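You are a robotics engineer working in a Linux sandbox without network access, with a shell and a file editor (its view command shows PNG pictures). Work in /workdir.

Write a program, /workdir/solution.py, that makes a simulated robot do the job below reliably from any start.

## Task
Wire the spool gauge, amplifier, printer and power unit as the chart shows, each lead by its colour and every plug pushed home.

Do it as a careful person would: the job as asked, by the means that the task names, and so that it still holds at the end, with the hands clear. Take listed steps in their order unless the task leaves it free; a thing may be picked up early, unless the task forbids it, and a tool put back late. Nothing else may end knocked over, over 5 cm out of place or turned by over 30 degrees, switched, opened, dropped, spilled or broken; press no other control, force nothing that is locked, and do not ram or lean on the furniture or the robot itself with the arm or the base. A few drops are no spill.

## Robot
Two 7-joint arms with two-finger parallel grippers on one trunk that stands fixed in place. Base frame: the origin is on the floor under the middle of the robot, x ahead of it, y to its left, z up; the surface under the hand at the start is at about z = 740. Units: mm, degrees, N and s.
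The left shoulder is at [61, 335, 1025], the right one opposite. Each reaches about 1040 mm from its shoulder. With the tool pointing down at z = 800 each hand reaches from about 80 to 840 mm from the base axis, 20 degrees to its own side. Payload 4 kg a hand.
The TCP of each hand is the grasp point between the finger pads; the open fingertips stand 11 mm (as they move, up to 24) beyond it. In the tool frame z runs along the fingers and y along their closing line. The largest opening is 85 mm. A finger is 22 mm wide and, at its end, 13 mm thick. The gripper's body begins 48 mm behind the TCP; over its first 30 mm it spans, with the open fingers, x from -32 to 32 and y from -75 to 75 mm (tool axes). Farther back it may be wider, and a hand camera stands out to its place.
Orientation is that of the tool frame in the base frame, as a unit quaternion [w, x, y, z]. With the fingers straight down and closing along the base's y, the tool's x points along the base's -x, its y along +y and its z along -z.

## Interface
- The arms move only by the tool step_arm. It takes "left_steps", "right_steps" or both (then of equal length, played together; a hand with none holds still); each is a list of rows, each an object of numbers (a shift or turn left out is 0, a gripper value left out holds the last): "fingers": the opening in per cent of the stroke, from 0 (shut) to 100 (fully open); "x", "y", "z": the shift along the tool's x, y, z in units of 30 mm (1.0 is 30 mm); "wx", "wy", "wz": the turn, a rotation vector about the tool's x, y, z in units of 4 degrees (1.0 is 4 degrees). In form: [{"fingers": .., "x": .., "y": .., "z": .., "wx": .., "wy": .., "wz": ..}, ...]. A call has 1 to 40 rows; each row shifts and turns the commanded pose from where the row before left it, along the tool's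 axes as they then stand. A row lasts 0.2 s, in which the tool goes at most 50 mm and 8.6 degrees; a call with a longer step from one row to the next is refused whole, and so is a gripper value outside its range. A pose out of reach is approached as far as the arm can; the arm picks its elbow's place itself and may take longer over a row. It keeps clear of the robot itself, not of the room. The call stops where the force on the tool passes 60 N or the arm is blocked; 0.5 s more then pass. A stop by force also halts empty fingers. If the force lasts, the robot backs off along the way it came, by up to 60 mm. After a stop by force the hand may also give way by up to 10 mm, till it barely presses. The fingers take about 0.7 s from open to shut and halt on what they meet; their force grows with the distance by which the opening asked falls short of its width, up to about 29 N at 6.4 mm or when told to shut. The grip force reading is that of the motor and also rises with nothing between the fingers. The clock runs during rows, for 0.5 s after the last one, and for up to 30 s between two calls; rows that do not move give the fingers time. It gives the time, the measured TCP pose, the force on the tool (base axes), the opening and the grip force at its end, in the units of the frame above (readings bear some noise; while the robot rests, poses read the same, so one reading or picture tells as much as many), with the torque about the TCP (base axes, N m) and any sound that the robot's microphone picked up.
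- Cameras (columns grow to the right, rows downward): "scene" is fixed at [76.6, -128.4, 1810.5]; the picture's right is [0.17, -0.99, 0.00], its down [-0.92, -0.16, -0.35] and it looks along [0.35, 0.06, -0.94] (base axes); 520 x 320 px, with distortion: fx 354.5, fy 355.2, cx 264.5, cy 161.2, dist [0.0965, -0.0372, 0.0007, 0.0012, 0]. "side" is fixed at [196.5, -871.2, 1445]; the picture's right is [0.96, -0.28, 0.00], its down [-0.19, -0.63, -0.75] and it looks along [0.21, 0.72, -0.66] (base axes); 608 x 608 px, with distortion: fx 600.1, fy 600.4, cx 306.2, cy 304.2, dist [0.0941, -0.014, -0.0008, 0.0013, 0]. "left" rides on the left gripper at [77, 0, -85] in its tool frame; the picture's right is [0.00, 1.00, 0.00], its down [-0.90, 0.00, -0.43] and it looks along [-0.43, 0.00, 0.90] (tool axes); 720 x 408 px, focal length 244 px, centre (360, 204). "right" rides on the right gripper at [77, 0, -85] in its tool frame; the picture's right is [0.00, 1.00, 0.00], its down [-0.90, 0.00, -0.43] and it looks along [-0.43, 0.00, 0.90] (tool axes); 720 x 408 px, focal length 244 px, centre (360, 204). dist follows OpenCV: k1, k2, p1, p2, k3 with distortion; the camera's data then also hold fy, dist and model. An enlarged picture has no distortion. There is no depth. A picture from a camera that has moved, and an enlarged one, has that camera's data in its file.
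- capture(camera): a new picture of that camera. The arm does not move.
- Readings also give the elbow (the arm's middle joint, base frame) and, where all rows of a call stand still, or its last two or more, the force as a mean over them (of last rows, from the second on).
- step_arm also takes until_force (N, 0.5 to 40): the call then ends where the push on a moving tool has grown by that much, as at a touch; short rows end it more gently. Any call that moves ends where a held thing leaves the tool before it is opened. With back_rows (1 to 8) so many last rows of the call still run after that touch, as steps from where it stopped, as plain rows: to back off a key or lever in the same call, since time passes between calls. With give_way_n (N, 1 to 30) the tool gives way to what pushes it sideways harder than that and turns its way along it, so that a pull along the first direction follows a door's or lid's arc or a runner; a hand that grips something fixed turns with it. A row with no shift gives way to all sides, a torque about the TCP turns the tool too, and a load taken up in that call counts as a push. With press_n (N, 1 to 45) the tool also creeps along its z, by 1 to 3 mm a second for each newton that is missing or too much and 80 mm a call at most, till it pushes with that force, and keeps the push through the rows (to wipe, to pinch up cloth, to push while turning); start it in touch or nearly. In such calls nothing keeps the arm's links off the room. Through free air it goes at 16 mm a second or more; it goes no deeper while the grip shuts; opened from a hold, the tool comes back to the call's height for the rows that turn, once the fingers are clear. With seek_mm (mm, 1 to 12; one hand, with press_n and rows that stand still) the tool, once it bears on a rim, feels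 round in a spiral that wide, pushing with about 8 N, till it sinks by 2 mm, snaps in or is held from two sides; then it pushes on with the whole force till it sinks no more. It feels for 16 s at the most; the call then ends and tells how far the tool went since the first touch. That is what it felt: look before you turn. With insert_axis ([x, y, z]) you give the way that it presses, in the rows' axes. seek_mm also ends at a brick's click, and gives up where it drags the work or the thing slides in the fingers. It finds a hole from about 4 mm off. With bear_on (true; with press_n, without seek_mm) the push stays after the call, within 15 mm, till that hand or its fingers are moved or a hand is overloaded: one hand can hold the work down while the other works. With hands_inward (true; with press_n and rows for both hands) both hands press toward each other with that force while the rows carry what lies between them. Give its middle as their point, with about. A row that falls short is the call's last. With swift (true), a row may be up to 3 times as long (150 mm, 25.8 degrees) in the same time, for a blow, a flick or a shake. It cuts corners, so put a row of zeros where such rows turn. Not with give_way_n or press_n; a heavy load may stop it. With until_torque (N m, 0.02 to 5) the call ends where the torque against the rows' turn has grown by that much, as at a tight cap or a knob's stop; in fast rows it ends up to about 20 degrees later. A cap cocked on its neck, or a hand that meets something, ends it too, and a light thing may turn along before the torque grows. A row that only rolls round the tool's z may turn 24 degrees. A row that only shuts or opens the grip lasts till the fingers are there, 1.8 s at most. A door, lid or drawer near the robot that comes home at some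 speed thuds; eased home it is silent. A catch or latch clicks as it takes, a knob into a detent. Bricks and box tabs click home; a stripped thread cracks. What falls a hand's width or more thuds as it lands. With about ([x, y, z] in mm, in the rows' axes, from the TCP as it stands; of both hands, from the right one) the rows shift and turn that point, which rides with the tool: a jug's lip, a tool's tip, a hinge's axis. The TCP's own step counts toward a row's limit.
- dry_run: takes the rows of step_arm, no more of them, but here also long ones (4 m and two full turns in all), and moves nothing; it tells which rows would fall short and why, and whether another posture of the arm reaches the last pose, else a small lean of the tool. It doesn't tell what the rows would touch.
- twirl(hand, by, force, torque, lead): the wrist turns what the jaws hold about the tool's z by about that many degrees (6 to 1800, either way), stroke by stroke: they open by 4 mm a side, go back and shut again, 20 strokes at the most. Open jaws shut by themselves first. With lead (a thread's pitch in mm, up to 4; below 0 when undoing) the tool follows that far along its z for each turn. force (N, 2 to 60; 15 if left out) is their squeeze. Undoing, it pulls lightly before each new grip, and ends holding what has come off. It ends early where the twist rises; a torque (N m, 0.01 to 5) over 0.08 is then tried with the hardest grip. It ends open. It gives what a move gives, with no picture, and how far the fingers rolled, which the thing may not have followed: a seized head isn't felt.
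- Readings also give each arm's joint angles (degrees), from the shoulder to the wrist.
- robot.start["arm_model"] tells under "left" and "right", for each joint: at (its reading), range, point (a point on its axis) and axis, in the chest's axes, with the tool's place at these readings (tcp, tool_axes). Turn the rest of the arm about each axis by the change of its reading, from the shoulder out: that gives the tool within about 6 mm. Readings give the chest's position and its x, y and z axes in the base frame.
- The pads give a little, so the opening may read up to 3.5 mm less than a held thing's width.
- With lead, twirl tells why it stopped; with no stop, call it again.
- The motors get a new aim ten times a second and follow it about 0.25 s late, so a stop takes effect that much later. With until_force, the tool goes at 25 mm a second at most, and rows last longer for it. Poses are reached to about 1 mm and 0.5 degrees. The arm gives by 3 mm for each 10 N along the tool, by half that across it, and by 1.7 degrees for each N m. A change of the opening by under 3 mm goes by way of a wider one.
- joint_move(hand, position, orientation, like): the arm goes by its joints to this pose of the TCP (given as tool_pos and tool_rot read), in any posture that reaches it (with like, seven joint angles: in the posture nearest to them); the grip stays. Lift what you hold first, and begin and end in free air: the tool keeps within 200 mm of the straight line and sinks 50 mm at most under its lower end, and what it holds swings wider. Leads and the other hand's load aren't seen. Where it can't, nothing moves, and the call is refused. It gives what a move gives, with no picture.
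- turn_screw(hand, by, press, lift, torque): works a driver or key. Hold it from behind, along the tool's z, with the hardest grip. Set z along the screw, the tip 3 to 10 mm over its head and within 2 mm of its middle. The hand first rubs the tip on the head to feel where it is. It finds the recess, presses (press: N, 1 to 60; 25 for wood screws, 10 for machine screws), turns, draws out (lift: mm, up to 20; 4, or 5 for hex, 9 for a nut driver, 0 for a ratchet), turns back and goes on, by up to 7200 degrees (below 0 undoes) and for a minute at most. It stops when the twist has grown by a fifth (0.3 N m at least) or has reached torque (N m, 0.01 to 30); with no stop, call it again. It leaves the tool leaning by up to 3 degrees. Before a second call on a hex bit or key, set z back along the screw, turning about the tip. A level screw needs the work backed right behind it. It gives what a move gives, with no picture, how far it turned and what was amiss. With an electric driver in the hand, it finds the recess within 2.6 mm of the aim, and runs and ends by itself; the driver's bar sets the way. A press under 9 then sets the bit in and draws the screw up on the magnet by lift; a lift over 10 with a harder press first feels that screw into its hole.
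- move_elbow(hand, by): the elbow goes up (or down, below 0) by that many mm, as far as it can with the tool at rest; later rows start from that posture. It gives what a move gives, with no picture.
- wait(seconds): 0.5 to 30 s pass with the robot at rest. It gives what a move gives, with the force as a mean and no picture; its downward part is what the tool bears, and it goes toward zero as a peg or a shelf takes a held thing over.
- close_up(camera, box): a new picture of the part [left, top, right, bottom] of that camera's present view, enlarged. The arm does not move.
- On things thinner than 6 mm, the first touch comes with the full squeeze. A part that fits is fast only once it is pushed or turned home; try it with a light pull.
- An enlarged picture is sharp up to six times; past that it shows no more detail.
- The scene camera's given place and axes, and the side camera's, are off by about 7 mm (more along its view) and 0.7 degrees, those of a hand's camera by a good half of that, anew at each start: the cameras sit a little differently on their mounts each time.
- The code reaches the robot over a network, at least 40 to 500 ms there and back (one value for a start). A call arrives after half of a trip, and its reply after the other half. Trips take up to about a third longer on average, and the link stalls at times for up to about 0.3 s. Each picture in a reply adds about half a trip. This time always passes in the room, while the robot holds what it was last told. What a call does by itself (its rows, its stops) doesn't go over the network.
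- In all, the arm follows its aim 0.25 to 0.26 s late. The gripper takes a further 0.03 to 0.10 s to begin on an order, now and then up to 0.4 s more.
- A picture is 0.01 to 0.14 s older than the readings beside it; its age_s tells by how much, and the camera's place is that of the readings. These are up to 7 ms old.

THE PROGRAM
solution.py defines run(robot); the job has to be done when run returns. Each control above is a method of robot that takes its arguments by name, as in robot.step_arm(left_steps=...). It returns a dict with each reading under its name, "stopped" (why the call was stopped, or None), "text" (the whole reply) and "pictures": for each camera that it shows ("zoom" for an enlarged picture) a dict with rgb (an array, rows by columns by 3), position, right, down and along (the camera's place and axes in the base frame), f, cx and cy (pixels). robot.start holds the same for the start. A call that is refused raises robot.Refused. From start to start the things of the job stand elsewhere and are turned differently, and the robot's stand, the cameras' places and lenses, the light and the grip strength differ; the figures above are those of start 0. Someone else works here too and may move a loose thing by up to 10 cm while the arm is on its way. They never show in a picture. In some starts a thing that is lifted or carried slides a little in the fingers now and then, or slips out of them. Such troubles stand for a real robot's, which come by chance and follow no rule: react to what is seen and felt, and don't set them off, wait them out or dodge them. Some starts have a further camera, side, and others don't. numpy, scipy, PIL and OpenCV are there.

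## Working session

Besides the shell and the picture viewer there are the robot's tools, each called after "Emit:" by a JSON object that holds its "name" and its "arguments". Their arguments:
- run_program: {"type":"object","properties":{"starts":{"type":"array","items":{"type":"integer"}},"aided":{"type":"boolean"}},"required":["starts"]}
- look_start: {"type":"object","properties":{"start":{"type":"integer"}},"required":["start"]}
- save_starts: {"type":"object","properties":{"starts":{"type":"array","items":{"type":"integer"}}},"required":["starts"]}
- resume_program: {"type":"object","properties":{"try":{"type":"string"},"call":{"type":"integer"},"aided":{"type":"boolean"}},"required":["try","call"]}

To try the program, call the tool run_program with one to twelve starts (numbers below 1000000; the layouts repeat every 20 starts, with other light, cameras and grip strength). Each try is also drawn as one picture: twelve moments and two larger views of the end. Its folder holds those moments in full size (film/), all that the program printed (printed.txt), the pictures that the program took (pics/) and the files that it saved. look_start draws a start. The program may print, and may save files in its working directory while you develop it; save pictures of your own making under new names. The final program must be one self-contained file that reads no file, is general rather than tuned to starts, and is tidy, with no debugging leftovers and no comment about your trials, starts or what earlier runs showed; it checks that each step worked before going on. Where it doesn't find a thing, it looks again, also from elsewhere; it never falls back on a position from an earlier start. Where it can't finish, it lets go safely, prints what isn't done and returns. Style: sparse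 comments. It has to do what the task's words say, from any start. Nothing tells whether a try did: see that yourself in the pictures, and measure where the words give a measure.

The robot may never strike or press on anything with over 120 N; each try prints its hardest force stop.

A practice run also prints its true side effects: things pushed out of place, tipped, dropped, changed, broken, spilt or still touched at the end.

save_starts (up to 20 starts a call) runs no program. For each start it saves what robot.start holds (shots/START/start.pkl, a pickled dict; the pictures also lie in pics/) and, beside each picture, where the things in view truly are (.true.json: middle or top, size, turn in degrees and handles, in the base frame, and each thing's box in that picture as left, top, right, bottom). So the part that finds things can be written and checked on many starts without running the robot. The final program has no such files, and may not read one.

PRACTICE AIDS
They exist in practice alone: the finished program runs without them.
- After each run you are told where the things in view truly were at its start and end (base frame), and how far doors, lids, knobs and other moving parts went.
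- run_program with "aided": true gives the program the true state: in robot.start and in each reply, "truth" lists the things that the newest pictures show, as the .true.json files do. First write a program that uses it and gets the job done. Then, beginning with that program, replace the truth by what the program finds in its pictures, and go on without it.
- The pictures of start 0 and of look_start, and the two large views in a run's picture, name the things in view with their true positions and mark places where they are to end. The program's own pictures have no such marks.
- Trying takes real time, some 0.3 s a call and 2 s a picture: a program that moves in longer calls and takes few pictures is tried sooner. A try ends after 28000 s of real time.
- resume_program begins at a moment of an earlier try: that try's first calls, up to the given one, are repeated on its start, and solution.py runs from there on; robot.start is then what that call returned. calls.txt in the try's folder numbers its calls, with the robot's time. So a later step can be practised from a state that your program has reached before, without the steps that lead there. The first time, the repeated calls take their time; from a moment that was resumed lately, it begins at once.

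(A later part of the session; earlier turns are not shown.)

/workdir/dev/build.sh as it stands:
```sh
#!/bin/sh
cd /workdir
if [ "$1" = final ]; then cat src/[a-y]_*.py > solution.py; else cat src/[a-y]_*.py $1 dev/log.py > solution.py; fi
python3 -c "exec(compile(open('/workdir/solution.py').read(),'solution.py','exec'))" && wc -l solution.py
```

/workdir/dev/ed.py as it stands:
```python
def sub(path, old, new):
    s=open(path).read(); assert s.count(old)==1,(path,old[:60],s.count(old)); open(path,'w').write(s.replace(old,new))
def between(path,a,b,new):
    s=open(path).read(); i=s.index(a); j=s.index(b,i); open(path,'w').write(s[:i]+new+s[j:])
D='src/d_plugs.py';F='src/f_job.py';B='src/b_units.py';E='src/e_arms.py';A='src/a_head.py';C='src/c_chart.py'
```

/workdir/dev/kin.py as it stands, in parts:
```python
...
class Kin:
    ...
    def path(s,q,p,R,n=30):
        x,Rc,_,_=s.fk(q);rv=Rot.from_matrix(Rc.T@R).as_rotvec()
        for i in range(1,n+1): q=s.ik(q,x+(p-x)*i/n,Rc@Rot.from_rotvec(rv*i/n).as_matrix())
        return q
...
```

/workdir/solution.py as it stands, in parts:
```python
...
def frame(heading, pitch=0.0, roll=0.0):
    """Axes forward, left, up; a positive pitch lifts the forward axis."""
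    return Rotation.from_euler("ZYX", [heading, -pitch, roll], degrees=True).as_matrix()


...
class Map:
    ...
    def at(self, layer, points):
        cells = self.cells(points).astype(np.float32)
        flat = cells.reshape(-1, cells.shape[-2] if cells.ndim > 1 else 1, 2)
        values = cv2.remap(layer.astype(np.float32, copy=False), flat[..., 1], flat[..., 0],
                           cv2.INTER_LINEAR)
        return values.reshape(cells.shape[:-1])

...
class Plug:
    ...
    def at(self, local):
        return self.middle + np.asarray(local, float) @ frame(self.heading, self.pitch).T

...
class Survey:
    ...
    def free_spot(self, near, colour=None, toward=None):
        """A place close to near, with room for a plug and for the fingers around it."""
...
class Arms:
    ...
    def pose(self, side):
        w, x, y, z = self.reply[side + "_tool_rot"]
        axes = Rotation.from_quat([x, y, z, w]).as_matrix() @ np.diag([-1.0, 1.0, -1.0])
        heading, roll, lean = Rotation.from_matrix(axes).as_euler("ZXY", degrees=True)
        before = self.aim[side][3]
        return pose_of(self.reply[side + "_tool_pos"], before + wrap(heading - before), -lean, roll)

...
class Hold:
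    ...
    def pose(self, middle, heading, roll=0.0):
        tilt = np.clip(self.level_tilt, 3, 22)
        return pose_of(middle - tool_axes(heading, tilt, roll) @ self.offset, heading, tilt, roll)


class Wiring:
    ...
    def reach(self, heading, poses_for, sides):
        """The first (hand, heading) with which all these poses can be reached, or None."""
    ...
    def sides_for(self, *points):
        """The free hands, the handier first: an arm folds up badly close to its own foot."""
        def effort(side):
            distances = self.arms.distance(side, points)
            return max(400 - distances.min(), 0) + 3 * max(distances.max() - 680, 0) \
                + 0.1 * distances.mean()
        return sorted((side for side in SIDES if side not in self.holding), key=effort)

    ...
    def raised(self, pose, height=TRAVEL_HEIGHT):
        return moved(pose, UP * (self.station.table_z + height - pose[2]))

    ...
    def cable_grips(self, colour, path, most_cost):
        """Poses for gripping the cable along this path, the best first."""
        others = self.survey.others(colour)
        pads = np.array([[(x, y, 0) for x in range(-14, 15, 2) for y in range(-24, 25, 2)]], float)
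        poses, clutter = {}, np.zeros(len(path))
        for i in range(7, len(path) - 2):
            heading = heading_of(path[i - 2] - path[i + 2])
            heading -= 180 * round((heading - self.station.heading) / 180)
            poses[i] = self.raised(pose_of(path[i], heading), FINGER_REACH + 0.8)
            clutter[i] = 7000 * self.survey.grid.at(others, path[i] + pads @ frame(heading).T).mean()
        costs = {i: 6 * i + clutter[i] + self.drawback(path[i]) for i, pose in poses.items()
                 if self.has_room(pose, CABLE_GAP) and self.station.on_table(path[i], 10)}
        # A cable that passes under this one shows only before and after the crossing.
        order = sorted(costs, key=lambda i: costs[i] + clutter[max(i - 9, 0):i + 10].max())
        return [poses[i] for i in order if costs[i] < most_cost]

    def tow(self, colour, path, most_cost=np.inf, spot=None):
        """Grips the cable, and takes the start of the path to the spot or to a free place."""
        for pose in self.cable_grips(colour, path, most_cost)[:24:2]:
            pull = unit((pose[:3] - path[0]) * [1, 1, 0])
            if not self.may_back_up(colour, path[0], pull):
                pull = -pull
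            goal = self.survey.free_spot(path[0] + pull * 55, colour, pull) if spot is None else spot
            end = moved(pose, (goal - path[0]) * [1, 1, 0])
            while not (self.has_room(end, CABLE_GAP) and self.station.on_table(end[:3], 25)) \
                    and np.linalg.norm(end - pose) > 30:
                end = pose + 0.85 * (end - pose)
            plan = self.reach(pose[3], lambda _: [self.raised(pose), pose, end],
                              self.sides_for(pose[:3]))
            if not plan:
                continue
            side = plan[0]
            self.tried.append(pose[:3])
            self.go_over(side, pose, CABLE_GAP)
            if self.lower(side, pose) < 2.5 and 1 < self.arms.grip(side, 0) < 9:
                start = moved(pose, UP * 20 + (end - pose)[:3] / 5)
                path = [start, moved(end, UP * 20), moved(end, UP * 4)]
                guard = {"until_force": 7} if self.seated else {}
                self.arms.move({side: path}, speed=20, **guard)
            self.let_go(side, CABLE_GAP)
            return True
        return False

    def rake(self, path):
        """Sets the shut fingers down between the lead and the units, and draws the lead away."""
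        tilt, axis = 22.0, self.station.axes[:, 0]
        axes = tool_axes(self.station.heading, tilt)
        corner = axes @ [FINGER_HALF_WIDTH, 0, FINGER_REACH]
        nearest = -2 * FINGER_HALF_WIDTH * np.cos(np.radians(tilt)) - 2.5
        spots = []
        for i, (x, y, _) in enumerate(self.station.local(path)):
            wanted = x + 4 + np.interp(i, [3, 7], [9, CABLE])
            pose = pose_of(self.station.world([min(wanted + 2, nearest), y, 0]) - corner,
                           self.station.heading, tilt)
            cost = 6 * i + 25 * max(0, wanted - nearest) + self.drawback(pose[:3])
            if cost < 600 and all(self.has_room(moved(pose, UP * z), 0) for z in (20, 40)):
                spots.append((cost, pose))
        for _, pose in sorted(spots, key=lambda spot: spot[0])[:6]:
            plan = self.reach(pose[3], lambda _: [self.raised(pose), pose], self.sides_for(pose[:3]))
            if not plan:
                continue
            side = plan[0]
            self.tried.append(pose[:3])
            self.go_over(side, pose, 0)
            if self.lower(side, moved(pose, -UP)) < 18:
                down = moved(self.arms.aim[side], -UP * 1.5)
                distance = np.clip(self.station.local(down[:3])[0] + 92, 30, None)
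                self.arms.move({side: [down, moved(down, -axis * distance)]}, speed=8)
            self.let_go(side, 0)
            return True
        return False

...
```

```bash
cd /workdir && cat src/d_plugs.py src/e_arms.py
```

```text
# ------------------------------------------------------------------- plugs

# Per colour: log(R/G), log(B/G) and log brightness, relative to the table.
COLOURS = {"red": (1.25, -0.17, 0), "yellow": (0.3, -1.55, 0), "green": (-0.66, -0.59, 0),
           "blue": (-0.47, 0.59, 0), "white": (0.11, -0.09, 0.36), "black": (0.05, -0.03, -1.25)}
PLUG_KINDS = {"white": "flat", "black": "small"}
# Per kind: half width and half height of the body, and the length of its pin.
PLUG_SIZES = {"round": (7.7, 7.5, 11.0), "small": (6.7, 6.6, 9.0), "flat": (9.0, 6.0, 9.0),
              "on edge": (6.0, 9.0, 9.0)}
PIN_SECTIONS = {"round": (3.9, 3.9), "small": (2.6, 2.6), "flat": (5.9, 1.8), "on edge": (1.8, 5.9)}
LEAD_LENGTHS = {"round": 548.0, "small": 468.0, "flat": 468.0}
BODY = 15.0  # half length of a plug's body; its middle is the plug's origin, x points at the pin
BOOT = 12.0
CABLE = 2.0


def kind_of(colour):
    return PLUG_KINDS.get(colour, "round")


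def tones(rgb):
    r, g, b = np.moveaxis(np.log(rgb.astype(np.float32) + 8), -1, 0)
    return np.stack([r - g, b - g, (r + g + b) / 3], -1)


def likeness(tone, colour):
    """From 0 (table, or another colour) to 1, for tones relative to the table."""
    target = np.array(COLOURS[colour], np.float32)
    if colour in PLUG_KINDS:
        least, full = (0.1, 0.25) if colour == "white" else (-0.65, -1.0)
        stray = np.linalg.norm(tone[..., :2] - target[:2], axis=-1)
        return np.clip((tone[..., 2] - least) / (full - least), 0, 1) \
            * np.clip(2 - stray / 0.17, 0, 1)
    target[2] = 0
    square = target @ target
    amount = tone @ target / square
    stray = np.abs(tone[..., 0] * target[1] - tone[..., 1] * target[0]) / square
    return np.clip(2 * amount - 0.35 - 3 * np.maximum(stray - 0.2 * np.abs(amount), 0), 0, 1)


def blur(image, sigma):
    """A wide blur, worked out at a coarser scale."""
    small = cv2.resize(image, None, fx=0.25, fy=0.25, interpolation=cv2.INTER_AREA)
    return cv2.resize(cv2.GaussianBlur(small, (0, 0), sigma / 4), image.shape[1::-1])


class Map:
    """The table from above in one view: for each cell, how much it looks like each lead."""

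    def __init__(self, view, station, low, high, step):
        self.view, self.station = view, station
        self.low, self.step = np.array(low, float), step
        x, y = np.meshgrid(np.arange(low[0], high[0], step), np.arange(low[1], high[1], step),
                           indexing="ij")
        grid = station.world(np.stack([x, y, np.full_like(x, 6.0)], -1))
        on_face = station.world(np.stack([0 * y[:1], y[:1], 0 * y[:1]], -1))
        self.seen = view.clear(grid) & ((x < -5) | (station.clearance(on_face) > 45))
        if station.outline:
            self.seen &= station.on_table(grid, -2)
        own = view.sample(tones(view.rgb), grid)
        middle = self.seen & (x > -300) & (np.abs(y) < 500)
        base = np.median(own[middle][::7] if middle.sum() > 99 else own[::7, ::7].reshape(-1, 3), 0)
        self.table = base
        for _ in range(2):
            off = own - base
            bare = self.seen & (np.linalg.norm(off[..., :2], axis=-1) < 0.08) \
                & (np.abs(off[..., 2]) < 0.25)
            weight = bare.astype(np.float32)
            base = base + blur(off * weight[..., None], 25 / step) \
                / (blur(weight, 25 / step)[..., None] + 0.02)
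        self.bare = bare
        self.layers = {c: likeness(own - base, c) * self.seen for c in COLOURS}
        self.seated = np.zeros(x.shape, np.uint8)
        for key in station.taken:
            ends = station.socket(*key) - np.outer([0, 2 * BODY], station.axes[:, 0])
            a, b = np.round(self.cells(view.onto(ends, station.table_z + 6))).astype(int)
            cv2.line(self.seated, a[::-1].tolist(), b[::-1].tolist(), 1, round(26 / step))

    def cells(self, points):
        return (self.station.local(points)[..., :2] - self.low) / self.step

    def point(self, cell, height=0.0):
        return self.station.world([*(self.low + np.asarray(cell) * self.step), height])

    def at(self, layer, points):
        cells = self.cells(points).astype(np.float32)
        flat = cells.reshape(-1, cells.shape[-2] if cells.ndim > 1 else 1, 2)
        values = cv2.remap(layer.astype(np.float32, copy=False), flat[..., 1], flat[..., 0],
                           cv2.INTER_LINEAR)
        return values.reshape(cells.shape[:-1])

    def pieces(self, colour):
        """The unbroken stretches of this lead, numbered from 1."""
        parts, _ = ndimage.label(self.layers[colour] > 0.35, np.ones((3, 3)))
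        spans = [max(s.stop - s.start for s in box) for box in ndimage.find_objects(parts)]
        return parts * (np.array([0, *spans]) * self.step > 29)[parts]

    def plugs(self, colour):
        """Likely plugs of this colour, the best first."""
        layer = self.layers[colour]
        half, height, _ = PLUG_SIZES[kind_of(colour)]
        thick = cv2.GaussianBlur(layer, (0, 0), 0.7 * half / self.step)
        peaks = (thick > 0.42) & (thick == cv2.dilate(thick, np.ones((13, 13))))
        peaks &= (blur(layer, 16 / self.step) < 0.5) & (self.seated == 0)
        cells = np.argwhere(peaks)[np.argsort(-thick[peaks])[:6]]

        def patch(xs, ys):
            return np.array([(x, y, 0) for x in xs for y in ys], float)
        parts = [(patch(np.linspace(-12, 12, 7), [-0.6 * half, 0, 0.6 * half]), 0.8),
                 (patch([19, 22, 25], [-0.7 * half, 0, 0.7 * half]), -0.3),
                 (patch([30, 35, 40], [-2, 2]), -0.15),
                 (patch(np.linspace(-12, 12, 5), [-half - 5, half + 5]), -0.5),
                 (patch([-21, -25], [-half, half]), -0.2),
                 (patch([-19, -23, -27, -32, -37], [0]), 0.25)]
        offsets = np.concatenate([p for p, _ in parts])
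        weights = np.concatenate([np.full(len(p), w / len(p)) for p, w in parts])
        headings = np.arange(-180, 180, 5.0)
        turned = offsets[:, :1] * ahead(headings)[:, None] \
            + offsets[:, 1:2] * ahead(headings + 90)[:, None]
        shifts = patch(np.arange(-8, 8.1, 2), np.arange(-8, 8.1, 2))
        found = []
        for cell in cells:
            middles = self.point(cell, height) + shifts
            score = self.at(layer, middles[:, None, None] + turned) @ weights
            i, k = np.unravel_index(score.argmax(), score.shape)
            found.append(Plug(colour, middles[i], headings[k], score=score[i, k]))
        return distinct([plug for plug in found if plug.score > 0.45], 14)


def distinct(plugs, distance):
    plugs = sorted(plugs, key=lambda plug: -plug.score)
    return [a for i, a in enumerate(plugs)
            if all(np.linalg.norm(a.middle - b.middle) > distance for b in plugs[:i])]


def table_outline(maps):
    """The table's near edge and its two ends, in the station's axes."""
    bare = np.any([m.bare for m in maps], 0)
    xs, ys = (low + maps[0].step * np.arange(n) for low, n in zip(maps[0].low, bare.shape))
    across = ndimage.median_filter(bare[:, np.abs(ys) < 450].mean(1), 21)
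    along = ndimage.median_filter(bare[(xs > -280) & (xs < -40)].mean(0), 21)
    return (xs[(across < 0.3) & (xs < -150)].max(initial=xs[0]),
            ys[(along < 0.3) & (ys < 0)].max(initial=ys[0]),
            ys[(along < 0.3) & (ys > 0)].min(initial=ys[-1]))


class Plug:
    """A plug's colour and place, and how well a picture bore them out."""

    def __init__(self, colour, middle, heading, pitch=0.0, score=0.0, kind=None):
        self.colour, self.middle, self.score = colour, np.asarray(middle, float), score
        self.heading, self.pitch, self.kind = heading, pitch, kind or kind_of(colour)
        self.half, self.height, self.pin = PLUG_SIZES[self.kind]

    @property
    def plain(self):
        return self.score > 0.62

    def at(self, local):
        return self.middle + np.asarray(local, float) @ frame(self.heading, self.pitch).T

    def parts(self):
        """Corners of the body, boot, pin and start of the cable, in the plug's axes."""
        boxy = kind_of(self.colour) == "flat"
        circle = ahead(np.arange(0, 360, 15))[:, :2]
        section = np.sign(circle) * np.abs(circle) ** (0.2 if boxy else 1)
        size, pin = np.array([self.half, self.height]), PIN_SECTIONS[self.kind]
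        edge = 1.3 if boxy else 0.5

        def part(ring, *cuts):
            return np.concatenate([np.insert(ring * r, 0, x, 1) for x, r in cuts])
        return [part(section, (-BODY, size - edge), (edge - BODY, size),
                     (BODY - edge, size), (BODY, size - edge)),
                part(circle, (-BODY - BOOT, 2.8), (-BODY, 4.3)),
                part(section, (BODY, pin), (BODY + self.pin - 1.2, pin)),
                part(circle, (-BODY - BOOT - 4, CABLE), (-BODY - BOOT, CABLE))]

    def outline(self, view, with_pin):
        """Points a millimetre apart on the silhouette, with their normals in the picture."""
        parts = self.parts()
        pixels = [view.project(self.at(p)).astype(np.float32) for p in parts]
        hulls = [cv2.convexHull(uv, returnPoints=False)[:, 0] for uv in pixels]
        mm = view.scale(self.middle)
        found = []
        for i in range(3 if with_pin else 2):
            ring = np.append(hulls[i], hulls[i][0])
            knots = np.cumsum([0, *np.linalg.norm(np.diff(pixels[i][ring], axis=0), axis=1)])
            along = np.arange(0, knots[-1], mm)
            points = np.array([np.interp(along, knots, c) for c in parts[i][ring].T]).T
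            uv = view.project(self.at(points))
            normals = unit(np.roll(uv, -1, 0) - np.roll(uv, 1, 0)) @ [[0, -1], [1, 0]]
            others = [pixels[k][hulls[k]] for k in range(4) if k != i]
            free = [all(cv2.pointPolygonTest(o, tuple(p), True) < -0.3 * mm for o in others)
                    for p in uv]
            found.append(np.hstack([points, normals])[free])
        return np.split(np.concatenate(found), [3], 1)


def fit_plug(view, table, guess, spread, with_pin=True):
    """Fits the silhouette; spread is the doubt along, across and up, in heading and in pitch."""
    mm = view.scale(guess.middle)
    tone = tones(view.rgb) - table
    image = np.dstack([tone * [2.5, 2.5, 1], likeness(tone, guess.colour)]).astype(np.float32)
    soft = cv2.GaussianBlur(image, (0, 0), 0.5 * mm), max(1, 0.7 * mm)
    sharp = cv2.GaussianBlur(image, (0, 0), max(0.7, 0.15 * mm)), max(1, 0.25 * mm)
    level = frame(guess.heading)
    forward = unit(view.project(guess.at([1, 0, 0])) - view.project(guess.middle))
    spread = np.array(spread, float)
    random = np.random.default_rng(0)

    def changed(v):
        plug = copy(guess)
        plug.middle = guess.middle + level @ v[:3]
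        plug.heading, plug.pitch = v[3:] + [guess.heading, guess.pitch]
        return plug

    def scores(changes, outline, image, reach):
        points, normals = outline
        turns = Rotation.from_euler("ZY", (changes[:, 3:] + [guess.heading, guess.pitch]) * [1, -1],
                                    degrees=True).inv().as_matrix()
        uv = view.project(guess.middle + (changes[:, :3] @ level.T)[:, None] + points @ turns)
        inner, outer = (cv2.remap(image, (uv + side * reach * normals).astype(np.float32), None,
                                  cv2.INTER_LINEAR, borderMode=cv2.BORDER_REPLICATE)
                        for side in (-1, 1))
        step = inner - outer
        edge = np.linalg.norm(step[..., :3], axis=-1)
        evidence = edge / (edge + 0.15) + 0.5 * step[..., 3] * (points[:, 0] <= BODY)
        weights = 1 + 2 * np.abs(normals @ forward)
        return evidence @ weights / weights.sum() - 0.005 * ((changes / spread) ** 2).sum(1)

    changes = random.normal(size=(3000, 5)) * spread
    seeds = []
    for v in changes[np.argsort(-scores(changes, guess.outline(view, with_pin), *soft))[:150]]:
        if all(np.linalg.norm((v - w) / [1, 1, 1, 3, 3]) > 2.5 for w in seeds):
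            seeds.append(v)
    fits = []
    for v in seeds[:3]:
        cover = np.diag(np.minimum(spread, [1.5, 1, 1.5, 3, 4]) ** 2)
        outline = changed(v).outline(view, with_pin)
        for stage in [soft] * 3 + [sharp] * 6:
            changes = random.multivariate_normal(v, cover, 200)
            best = changes[np.argsort(-scores(changes, outline, *stage))[:25]]
            cover = 0.8 * (best - v).T @ (best - v) / len(best) + 0.2 * cover
            v = best.mean(0)
        fits.append(changed(v))
        fits[-1].score = scores(v[None], outline, *sharp)[0]
    return max(fits, key=lambda plug: plug.score)


class Survey:
    """The whole table, from the maps of both hands."""

    def __init__(self, maps):
        self.maps, self.grid, self.station = maps, maps[0], maps[0].station
        self.layers = {c: np.max([m.layers[c] for m in maps], 0) for c in COLOURS}
        self.pieces = {c: [m.pieces(c) for m in maps] for c in COLOURS}

    def others(self, colour):
        return np.max([layer for c, layer in self.layers.items() if c != colour], 0)

    def plugs(self, colour):
        return distinct([plug for m in self.maps for plug in m.plugs(colour)], 22)

    def trace(self, colour, start, heading, length):
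        """Points 6 mm apart along the cable, from start on, as far as it can be followed."""
        own, others = self.layers[colour], self.others(colour)
        own = cv2.GaussianBlur(own, (0, 0), 1)
        turns = np.arange(-36, 37, 3)
        points, blind = [np.asarray(start, float)], 0
        while len(points) * 6 < length and blind < 6:
            rays = points[-1] + ahead(heading + turns)[:, None] * np.arange(4, 25, 2)[:, None]
            seen = self.grid.at(own, rays)
            score = np.maximum(seen, 0.3 * self.grid.at(others, rays)).mean(1) - 1e-4 * turns ** 2
            best = score.argmax()
            blind = blind + 1 if seen[best, :3].max() < 0.3 else 0
            heading += turns[best]
            points.append(points[-1] + 6 * ahead(heading))
            if not self.station.on_table(points[-1], -5) and self.station.on_table(points[-2], -5):
                break
        return np.array(points[:len(points) - blind])

    def trace_back(self, colour, known):
        """The cable from its farthest point in sight back toward this known end."""
        cells = np.argwhere(np.any(self.pieces[colour], 0))
        points = self.station.world(np.insert(self.grid.low + cells * self.grid.step, 2, 0, -1))
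        points = points[self.station.on_table(points, 5) & (self.station.clearance(points) > 12)]
        if not len(points):
            return points
        start = points[np.linalg.norm(points - known, axis=1).argmax()]
        return max((self.trace(colour, start, h, 420) for h in range(0, 360, 45)), key=len)

    def covers(self, upper, lower):
        """True if the one lead hides a part of the other."""
        for over, under in zip(self.pieces[upper], self.pieces[lower]):
            count, contacts = cv2.connectedComponents(
                cv2.dilate((over > 0).astype(np.uint8), np.ones((9, 9)))
                & cv2.dilate((under > 0).astype(np.uint8), np.ones((21, 21))))
            if any(len(set(under[contacts == i]) - {0}) > 1 for i in range(1, count)):
                return True
        return False

    def free_spot(self, near, colour=None, toward=None):
        """A place close to near, with room for a plug and for the fingers around it."""
        taken = self.others(colour) > 0.4
        room = ndimage.distance_transform_edt(~taken)[::4, ::4] * self.grid.step
        cells = np.stack(np.indices(room.shape), -1) * 4
        local = self.grid.low + cells * self.grid.step
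        points = self.station.world(np.insert(local, 2, 0, -1))
        score = 8 * np.minimum(room, 32) - np.linalg.norm((points - near)[..., :2], axis=-1)
        if toward is not None:
            score += 10 * np.minimum((points - near) @ toward, 0)
        score[(local[..., 0] > -95) | ~self.station.on_table(points, 45)] = -np.inf
        return points[np.unravel_index(score.argmax(), score.shape)]


# -------------------------------------------------------------------- arms

# A pose of a hand is [x, y, z, heading, tilt, roll].
CAMERA_IN_TOOL = np.array([77.0, 0.0, -85.0])
FINGER_REACH = 23.7
FINGER_HALF_WIDTH = 11.0
STROKE = 85.0
# Elbow out and wrist turned over: joint 7 then has room to both sides.
HOME_JOINTS = [-60, 45, -95, 90, -135, -95, -30]


def pose_of(position, heading, tilt=0.0, roll=0.0):
    return np.array([*position, heading, tilt, roll], float)


def moved(pose, shift):
    return pose + np.concatenate([shift, np.zeros(3)])


def tip_drop(tilt):
    """How far the lowest corner of the fingers lies under the TCP."""
    return FINGER_REACH * np.cos(np.radians(tilt)) + FINGER_HALF_WIDTH * np.sin(np.radians(tilt))


def hand_points(pose, gap):
    """Corners of the fingers, their links, the gripper's body and the camera."""
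    corners = [(FINGER_HALF_WIDTH, gap / 2 + 13, FINGER_REACH), (14, gap / 2 + 22, 0),
               (14, gap / 2 + 33, -27), (20, 20, -22), (12, 56, -50), (12, 64, -68), (38, 40, -75),
               (38, 45, -150), (38, 45, -240)]
    points = [(x * a, y * b, z) for x, y, z in corners for a in (-1, 1) for b in (-1, 0, 1)]
    points += [CAMERA_IN_TOOL + [20, y, 10] for y in (-25, 25)]
    return pose[:3] + np.array(points) @ tool_axes(*pose[3:]).T


def rows_between(poses):
    rows = []
    for a, b in zip(poses, poses[1:]):
        axes = tool_axes(*a[3:])
        shift = (b[:3] - a[:3]) @ axes / 30
        turn = Rotation.from_matrix(axes.T @ tool_axes(*b[3:])).as_rotvec(degrees=True) / 4
        rows.append(dict(zip(("x", "y", "z", "wx", "wy", "wz"), map(float, [*shift, *turn]))))
    return rows


def eased(poses, speed):
    """Poses one row apart along the path, with a soft start and end."""
    poses = np.array(poses)
    steps = np.diff(poses, axis=0)
    lengths = np.maximum(np.linalg.norm(steps[:, :3], axis=1) / speed,
                         np.linalg.norm(steps[:, 3:], axis=1) / min(7.5, speed / 4)) + 1e-6
    knots = np.concatenate([[0], np.cumsum(lengths)])
    count = 1
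    while True:
        pace = np.minimum(1, np.minimum(np.arange(1, count + 1) / 2, np.arange(count, 0, -1) / 3))
        if pace.sum() >= knots[-1]:
            break
        count += 1
    along = np.concatenate([[0], np.cumsum(pace)]) * knots[-1] / pace.sum()
    return np.array([np.interp(along, knots, column) for column in poses.T]).T


class Arms:
    """Moves the hands by poses, and takes their cameras' pictures."""

    def __init__(self, robot):
        self.robot, self.reply = robot, robot.start
        self.aim = {side: np.zeros(6) for side in SIDES}
        self.aim = {side: self.pose(side) for side in SIDES}
        self.fixes = {side: None for side in SIDES}
        self.postures = {}
        self.popped = False  # a plug was heard to come out

    def call(self, control, **arguments):
        reply = getattr(self.robot, control)(**arguments)
        self.popped = self.popped or "pop" in str(reply.get("heard"))
        return reply

    def pose(self, side):
        w, x, y, z = self.reply[side + "_tool_rot"]
        axes = Rotation.from_quat([x, y, z, w]).as_matrix() @ np.diag([-1.0, 1.0, -1.0])
        heading, roll, lean = Rotation.from_matrix(axes).as_euler("ZXY", degrees=True)
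        before = self.aim[side][3]
        return pose_of(self.reply[side + "_tool_pos"], before + wrap(heading - before), -lean, roll)

    def distance(self, side, points):
        """How far these points lie from the arm's upright first axis."""
        start = self.robot.start
        axis = np.add(start["chest position"], start["arm_model"][side]["point"][0])
        return np.linalg.norm((np.array(points) - axis)[:, :2], axis=1)

    def width(self, side):
        return self.reply[side + "_width"]

    def heard(self, sound):
        return sound in str(self.reply.get("heard"))

    def play(self, rows, **options):
        count = max(map(len, rows.values()))
        for i in range(0, count, 40):
            steps = {side + "_steps": (own + [{}] * count)[i:min(i + 40, count)]
                     for side, own in rows.items()}
            self.reply = self.call("step_arm", **steps, **options)
            if self.reply["stopped"]:
                break
        return not self.reply["stopped"]

    def move(self, paths, speed=45.0, gap=None, rest=0, **options):
        """Follows {side: [poses]}; true if every hand got to its last pose."""
        rows = {side: rows_between(eased([self.aim[side], *path], speed)) + [{}] * rest
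                for side, path in paths.items()}
        if gap is not None:
            for own in rows.values():
                own[0]["fingers"] = float(np.clip(100 * gap / STROKE, 0, 100))
        done = self.play(rows, **options)
        for side, path in paths.items():
            self.aim[side] = path[-1].copy()
            miss = np.abs(self.pose(side) - path[-1])
            short = miss[:3].max() > 8 or miss[3:].max() > 2.5
            if short or rest or self.reply["stopped"]:
                self.aim[side] = self.pose(side)
            done = done and not short
        return done

    def settle(self, *sides):
        for _ in range(4):
            before = [self.pose(side) for side in sides]
            self.play({side: [{}] for side in sides})
            if max(np.abs(self.pose(s) - b)[:3].max() for s, b in zip(sides, before)) < 0.35:
                break
        for side in sides:
            self.aim[side] = self.pose(side)

    def grip(self, side, gap):
        self.play({side: [{"fingers": float(100 * gap / STROKE)}]})
        return self.width(side)

    def press(self, side, direction, force, seek):
        """Feels for a hole along this direction and pushes in."""
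        axis = direction @ tool_axes(*self.aim[side][3:])
        self.play({side: [{}] * 3}, press_n=force, seek_mm=seek, insert_axis=axis.tolist())
        self.aim[side] = self.pose(side)

    def can_follow(self, paths):
        rows = {}
        for side, path in paths.items():
            poses = [self.aim[side]]
            for pose in path:
                pieces = int(np.abs(pose - poses[-1])[3] // 100) + 1
                poses.extend(np.linspace(poses[-1], pose, pieces + 1)[1:])
            rows[side] = rows_between(poses)
        count = max(map(len, rows.values()))
        try:
            reply = self.call("dry_run", **{side + "_steps": (own + [{}] * count)[:count]
                                            for side, own in rows.items()})
        except self.robot.Refused:
            return False
        return "would fall short" not in reply["text"]

    def in_posture(self, side):
        return self.reply[side + "_joint angles"][5] * HOME_JOINTS[5] > 0

    def take_posture(self, side, pose):
        x, y, z, w = Rotation.from_matrix(tool_axes(*pose[3:])).as_quat()
        try:
            self.reply = self.call(
                "joint_move", hand=side, position=[float(v) for v in pose[:3]],
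                orientation=[float(v) for v in (w, x, y, z)], like=HOME_JOINTS)
        except self.robot.Refused:
            return False
        self.aim[side] = pose.copy()
        self.aim[side] = self.pose(side)
        return not self.reply["stopped"]

    def keep_posture(self, side, pose):
        """The elbow creeps inward as an arm works; called at one pose, this sets it out again."""
        angles = np.array(self.reply[side + "_joint angles"])
        if np.abs(angles - self.postures.get(side, np.inf)).max() > 12 \
                and self.take_posture(side, pose):
            self.postures[side] = np.array(self.reply[side + "_joint angles"])

    def look(self, side, points=None, box=None):
        """A view from this hand's camera, enlarged to these points or this box."""
        if points is not None:
            pose = self.pose(side)
            axes = tool_axes(*pose[3:])
            mount = dict(self.robot.start["pictures"][side],
                         position=pose[:3] + axes @ CAMERA_IN_TOOL, right=axes[:, 1],
                         down=axes @ unit([-0.9, 0, -0.43]), along=axes @ unit([-0.43, 0, 0.9]))
            uv = View(mount, self.fixes[side]).project(points).reshape(-1, 2)
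            box = [*uv.min(0), *uv.max(0)]
        if box is None:
            return View(self.call("capture", camera=side)["pictures"][side], self.fixes[side])
        height, width = self.robot.start["pictures"][side]["rgb"].shape[:2]
        low = np.clip(box[:2], 0, [width - 40, height - 40])
        high = np.clip(box[2:], low + 40, [width, height])
        reply = self.call("close_up", camera=side, box=[int(v) for v in (*low, *high)])
        return View(reply["pictures"]["zoom"], self.fixes[side])
```

```bash
cd /workdir && cp -r src old/src13 && python3 - <<'EOF'
exec(open('dev/ed.py').read())
sub(F,'''            clutter[i] = 7000 * self.survey.grid.at(others, path[i] + pads @ frame(heading).T).mean()
''','''            under_pads = self.survey.grid.at(others, path[i] + pads @ frame(heading).T)
            clutter[i] = 7000 * under_pads.mean()
''')
sub(F,'''            goal = self.survey.free_spot(path[0] + pull * 55, colour, pull) if spot is None else spot
''','''            goal = spot
            if spot is None:
                goal = self.survey.free_spot(path[0] + pull * 55, colour, pull)
''')
sub(F,'''            plan = self.reach(pose[3], lambda _: [self.raised(pose), pose], self.sides_for(pose[:3]))
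''','''            plan = self.reach(pose[3], lambda _: [self.raised(pose), pose],
                              self.sides_for(pose[:3]))
''')
EOF
dev/build.sh final; awk 'length>100{print FILENAME": "FNR}' solution.py
python3 - <<'EOF'
import ast,re,collections
src=open('/workdir/solution.py').read()
t=ast.parse(src)
words=collections.Counter(re.findall(r'[A-Za-z_]\w*',src))
for n in ast.walk(t):
    if isinstance(n,(ast.FunctionDef,ast.ClassDef)) and words[n.name]<2: print('unused def',n.name)
    if isinstance(n,ast.Assign):
        for x in ast.walk(n):
            if isinstance(x,ast.Name) and isinstance(x.ctx,ast.Store) and words[x.id]<2: print('unused name',x.id)
            if isinstance(x,ast.Attribute) and isinstance(x.ctx,ast.Store) and words[x.attr]<2: print('unused attr',x.attr)
for n in ast.walk(t):
    if isinstance(n,ast.FunctionDef):
        st={x.id for x in ast.walk(n) if isinstance(x,ast.Name) and isinstance(x.ctx,ast.Store)}|{a.arg for a in n.args.args}
        ld={x.id for x in ast.walk(n) if isinstance(x,ast.Name) and isinstance(x.ctx,ast.Load)}
        u=st-ld-{'_','self'}
        if u: print(n.name,u)
EOF
grep -n "truth\|open(\|print(\|import " solution.py; grep -n "^$" solution.py | awk -F: '{if($1==p+1){c++}else{c=1}; if(c>2)print "3 blanks at",$1; p=$1}'; cat dev/log.py
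```

```text
1602 solution.py
5:from copy import copy
6:from functools import partial
8:import cv2
9:import numpy as np
10:from scipy import ndimage
11:from scipy.optimize import least_squares, linear_sum_assignment
12:from scipy.spatial.transform import Rotation
1599:        print("Not finished:", trouble)
1601:            print(f"No plug is home in socket {label} of the {name}.")
3 blanks at 268
3 blanks at 842

# ---- development wrapper
import pickle as _pk, time as _tm, traceback as _tb
np.set_printoptions(precision=1,suppress=True,linewidth=200)
class _Log:
    def __init__(s,robot):
        s.r=robot;s.start=robot.start;s.Refused=robot.Refused;s.f=open('log.pkl','wb');s.t=open('trace.txt','w');s.n=0;s.truth=robot.start.get('truth');s.stack=[''];s.time=0
        s.dump('start',{},robot.start)
    def dump(s,name,kw,r):
        r2=dict(r);r2['pictures']={k:dict(p,rgb=cv2.imencode('.png',p['rgb'])[1]) for k,p in r.get('pictures',{}).items()}
        _pk.dump((s.n,name,s.stack[-1],kw,r2),s.f);s.f.flush()
    def note(s,*a):
        print(*a,file=s.t,flush=True)
    def __getattr__(s,name):
        def call(**kw):
            s.n+=1
            try: r=getattr(s.r,name)(**kw)
            except s.Refused as e:
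                s.note('   #',s.n,name,'REFUSED',e);raise
            if r.get('truth'): s.truth=r['truth']
            s.dump(name,kw,r)
            if 't' in r:
                s.time=r['t']
                hs=[h for h in SIDES if h+'_steps' in kw or kw.get('hand')==h]
                s.note('   #',s.n,name,r['t'],*[f"{h[0]} {r[h+'_tool_pos']} F{r[h+'_contact_force']} w{r[h+'_width']} q{[int(a) for a in r[h+'_joint angles']]}" for h in hs],[l[:110] for l in r['text'].split('\n') if not l.startswith(('left_','right_','t:','chest','left joints','right joints'))] or '')
            elif name=='dry_run': s.note('   #',s.n,name,r['text'][:200].replace('\n',' '))
            else: s.note('   #',s.n,name,kw.get('camera'),s.stack[-1])
            return r
        return call
def _fmt(a):
    if isinstance(a,Plug): return f'<{a.colour} {a.middle} h{a.heading:.0f} p{a.pitch:.1f} s{a.score:.2f}{" EDGE"*(a.kind=="on edge")}>'
    if isinstance(a,Hold): return f'<{a.side[0]} hold {a.offset} lt{a.level_tilt:.1f}>'
    if isinstance(a,Station): return f'<{np.array(list(a.middles.values())).tolist() and np.round(list(a.middles.values()),1).tolist()} h{a.heading:.2f} {a.outline}>'
    if isinstance(a,(tuple,list)): return '('+' '.join(map(_fmt,a))+')'
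    if isinstance(a,dict): return '{'+' '.join(f'{k}:{_fmt(v)}' for k,v in a.items())+'}'
    if isinstance(a,np.ndarray): return str(a) if a.size<8 else f'array{a.shape}'
    if isinstance(a,float): return f'{a:.1f}'
    if isinstance(a,(str,int,bool,np.bool_,type(None))): return str(a)
    return ''
def _spy(owner,name,enter=True):
    f=owner[name] if isinstance(owner,dict) else getattr(owner,name)
    def g(*a,**k):
        d='.'*len(LOG.stack)
        if enter:
            LOG.note(d,f'[{LOG.n} {LOG.time:.0f}s]',name,*map(_fmt,a))
            LOG.stack.append(name+' '+next((x.colour for x in a if hasattr(x,'colour')),next((x for x in a if isinstance(x,str) and x in COLOURS),'')))
        try: r=f(*a,**k)
        finally:
            if enter: LOG.stack.pop()
        if r is not None and not (isinstance(r,list) and not r) or name in('finger_lift','check_hold','look_at_socket','pick'): LOG.note(d,' ',name,'->',_fmt(r),*([_fmt(a[2])] if name=='fit_plug' else []))
        if name in('calibrate',): _pk.dump(([{k:v for k,v in vars(r[0]).items()},r[1]]),open('cal.pkl','wb'))
        return r
    if isinstance(owner,dict): owner[name]=g
    else: setattr(owner,name,g)
for _n in 'find_units shoot_row read_wiring watch connect draw_out lay_flat look_closely pick set_down set_aside check_hold deliver push_home look_at_socket inspect_all reseat shift_lead fetch_lost_end tow rake'.split():
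    if hasattr(Wiring,_n): _spy(Wiring,_n)
for _n in 'feel_table lower carry loose_plugs may_back_up'.split(): _spy(Wiring,_n,False)
for _n in 'calibrate finger_lift table_outline read_chart fit_plug'.split(): _spy(globals(),_n,False)
def _steps(self,colour,f=Wiring.steps_for):
    r=f(self,colour)
    if r: LOG.note('   # steps',colour,[(int(a),b.func.__name__ if 0 else getattr(b,'keywords',0) and 0 or len(b.args)) for a,b in r])
    return r
Wiring.steps_for=_steps
_run=run
MOST_ROUNDS=50
def run(robot):
    global LOG
    LOG=_Log(robot)
    try: _run(LOG)
    except Exception: LOG.note(_tb.format_exc());raise
    LOG.note('end',LOG.n,LOG.time,'cpu',_tm.process_time())
```

```bash
cd /workdir && python3 - <<'EOF'
for p in ('src/b_units.py','src/d_plugs.py','src/a_head.py','src/c_chart.py','src/e_arms.py','src/f_job.py'):
    s=open(p).read()
    s=s.rstrip('\n')+'\n'
    if not p.endswith('a_head.py'):
        s='\n\n'+s.lstrip('\n')
    open(p,'w').write(s)
EOF
dev/build.sh final; grep -n "^$" solution.py | awk -F: '{if($1==p+1){c++}else{c=1}; if(c>2)print "3 blanks at",$1; p=$1}'; grep -n -B3 "^# -----" solution.py | head -60; md5sum solution.py
```

```text
1601 solution.py
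31-                 "printer": (-1.0, 0.1), "power unit": (-0.1, 1.0)}
32-
33-
34:# ---------------------------------------------------------------- geometry
--
104-        return self.shows(points) & free
105-
106-
107:# ------------------------------------------------------------------- units
--
265-    return unpack(values)
266-
267-
268:# ------------------------------------------------------------------- chart
--
325-    return wiring
326-
327-
328:# ------------------------------------------------------------------- plugs
--
640-        return points[np.unravel_index(score.argmax(), score.shape)]
641-
642-
643:# -------------------------------------------------------------------- arms
--
839-        return View(reply["pictures"]["zoom"], self.fixes[side])
840-
841-
842:# --------------------------------------------------------------------- job
289d5751954ade56d1abacdb1f5f096a  solution.py
```

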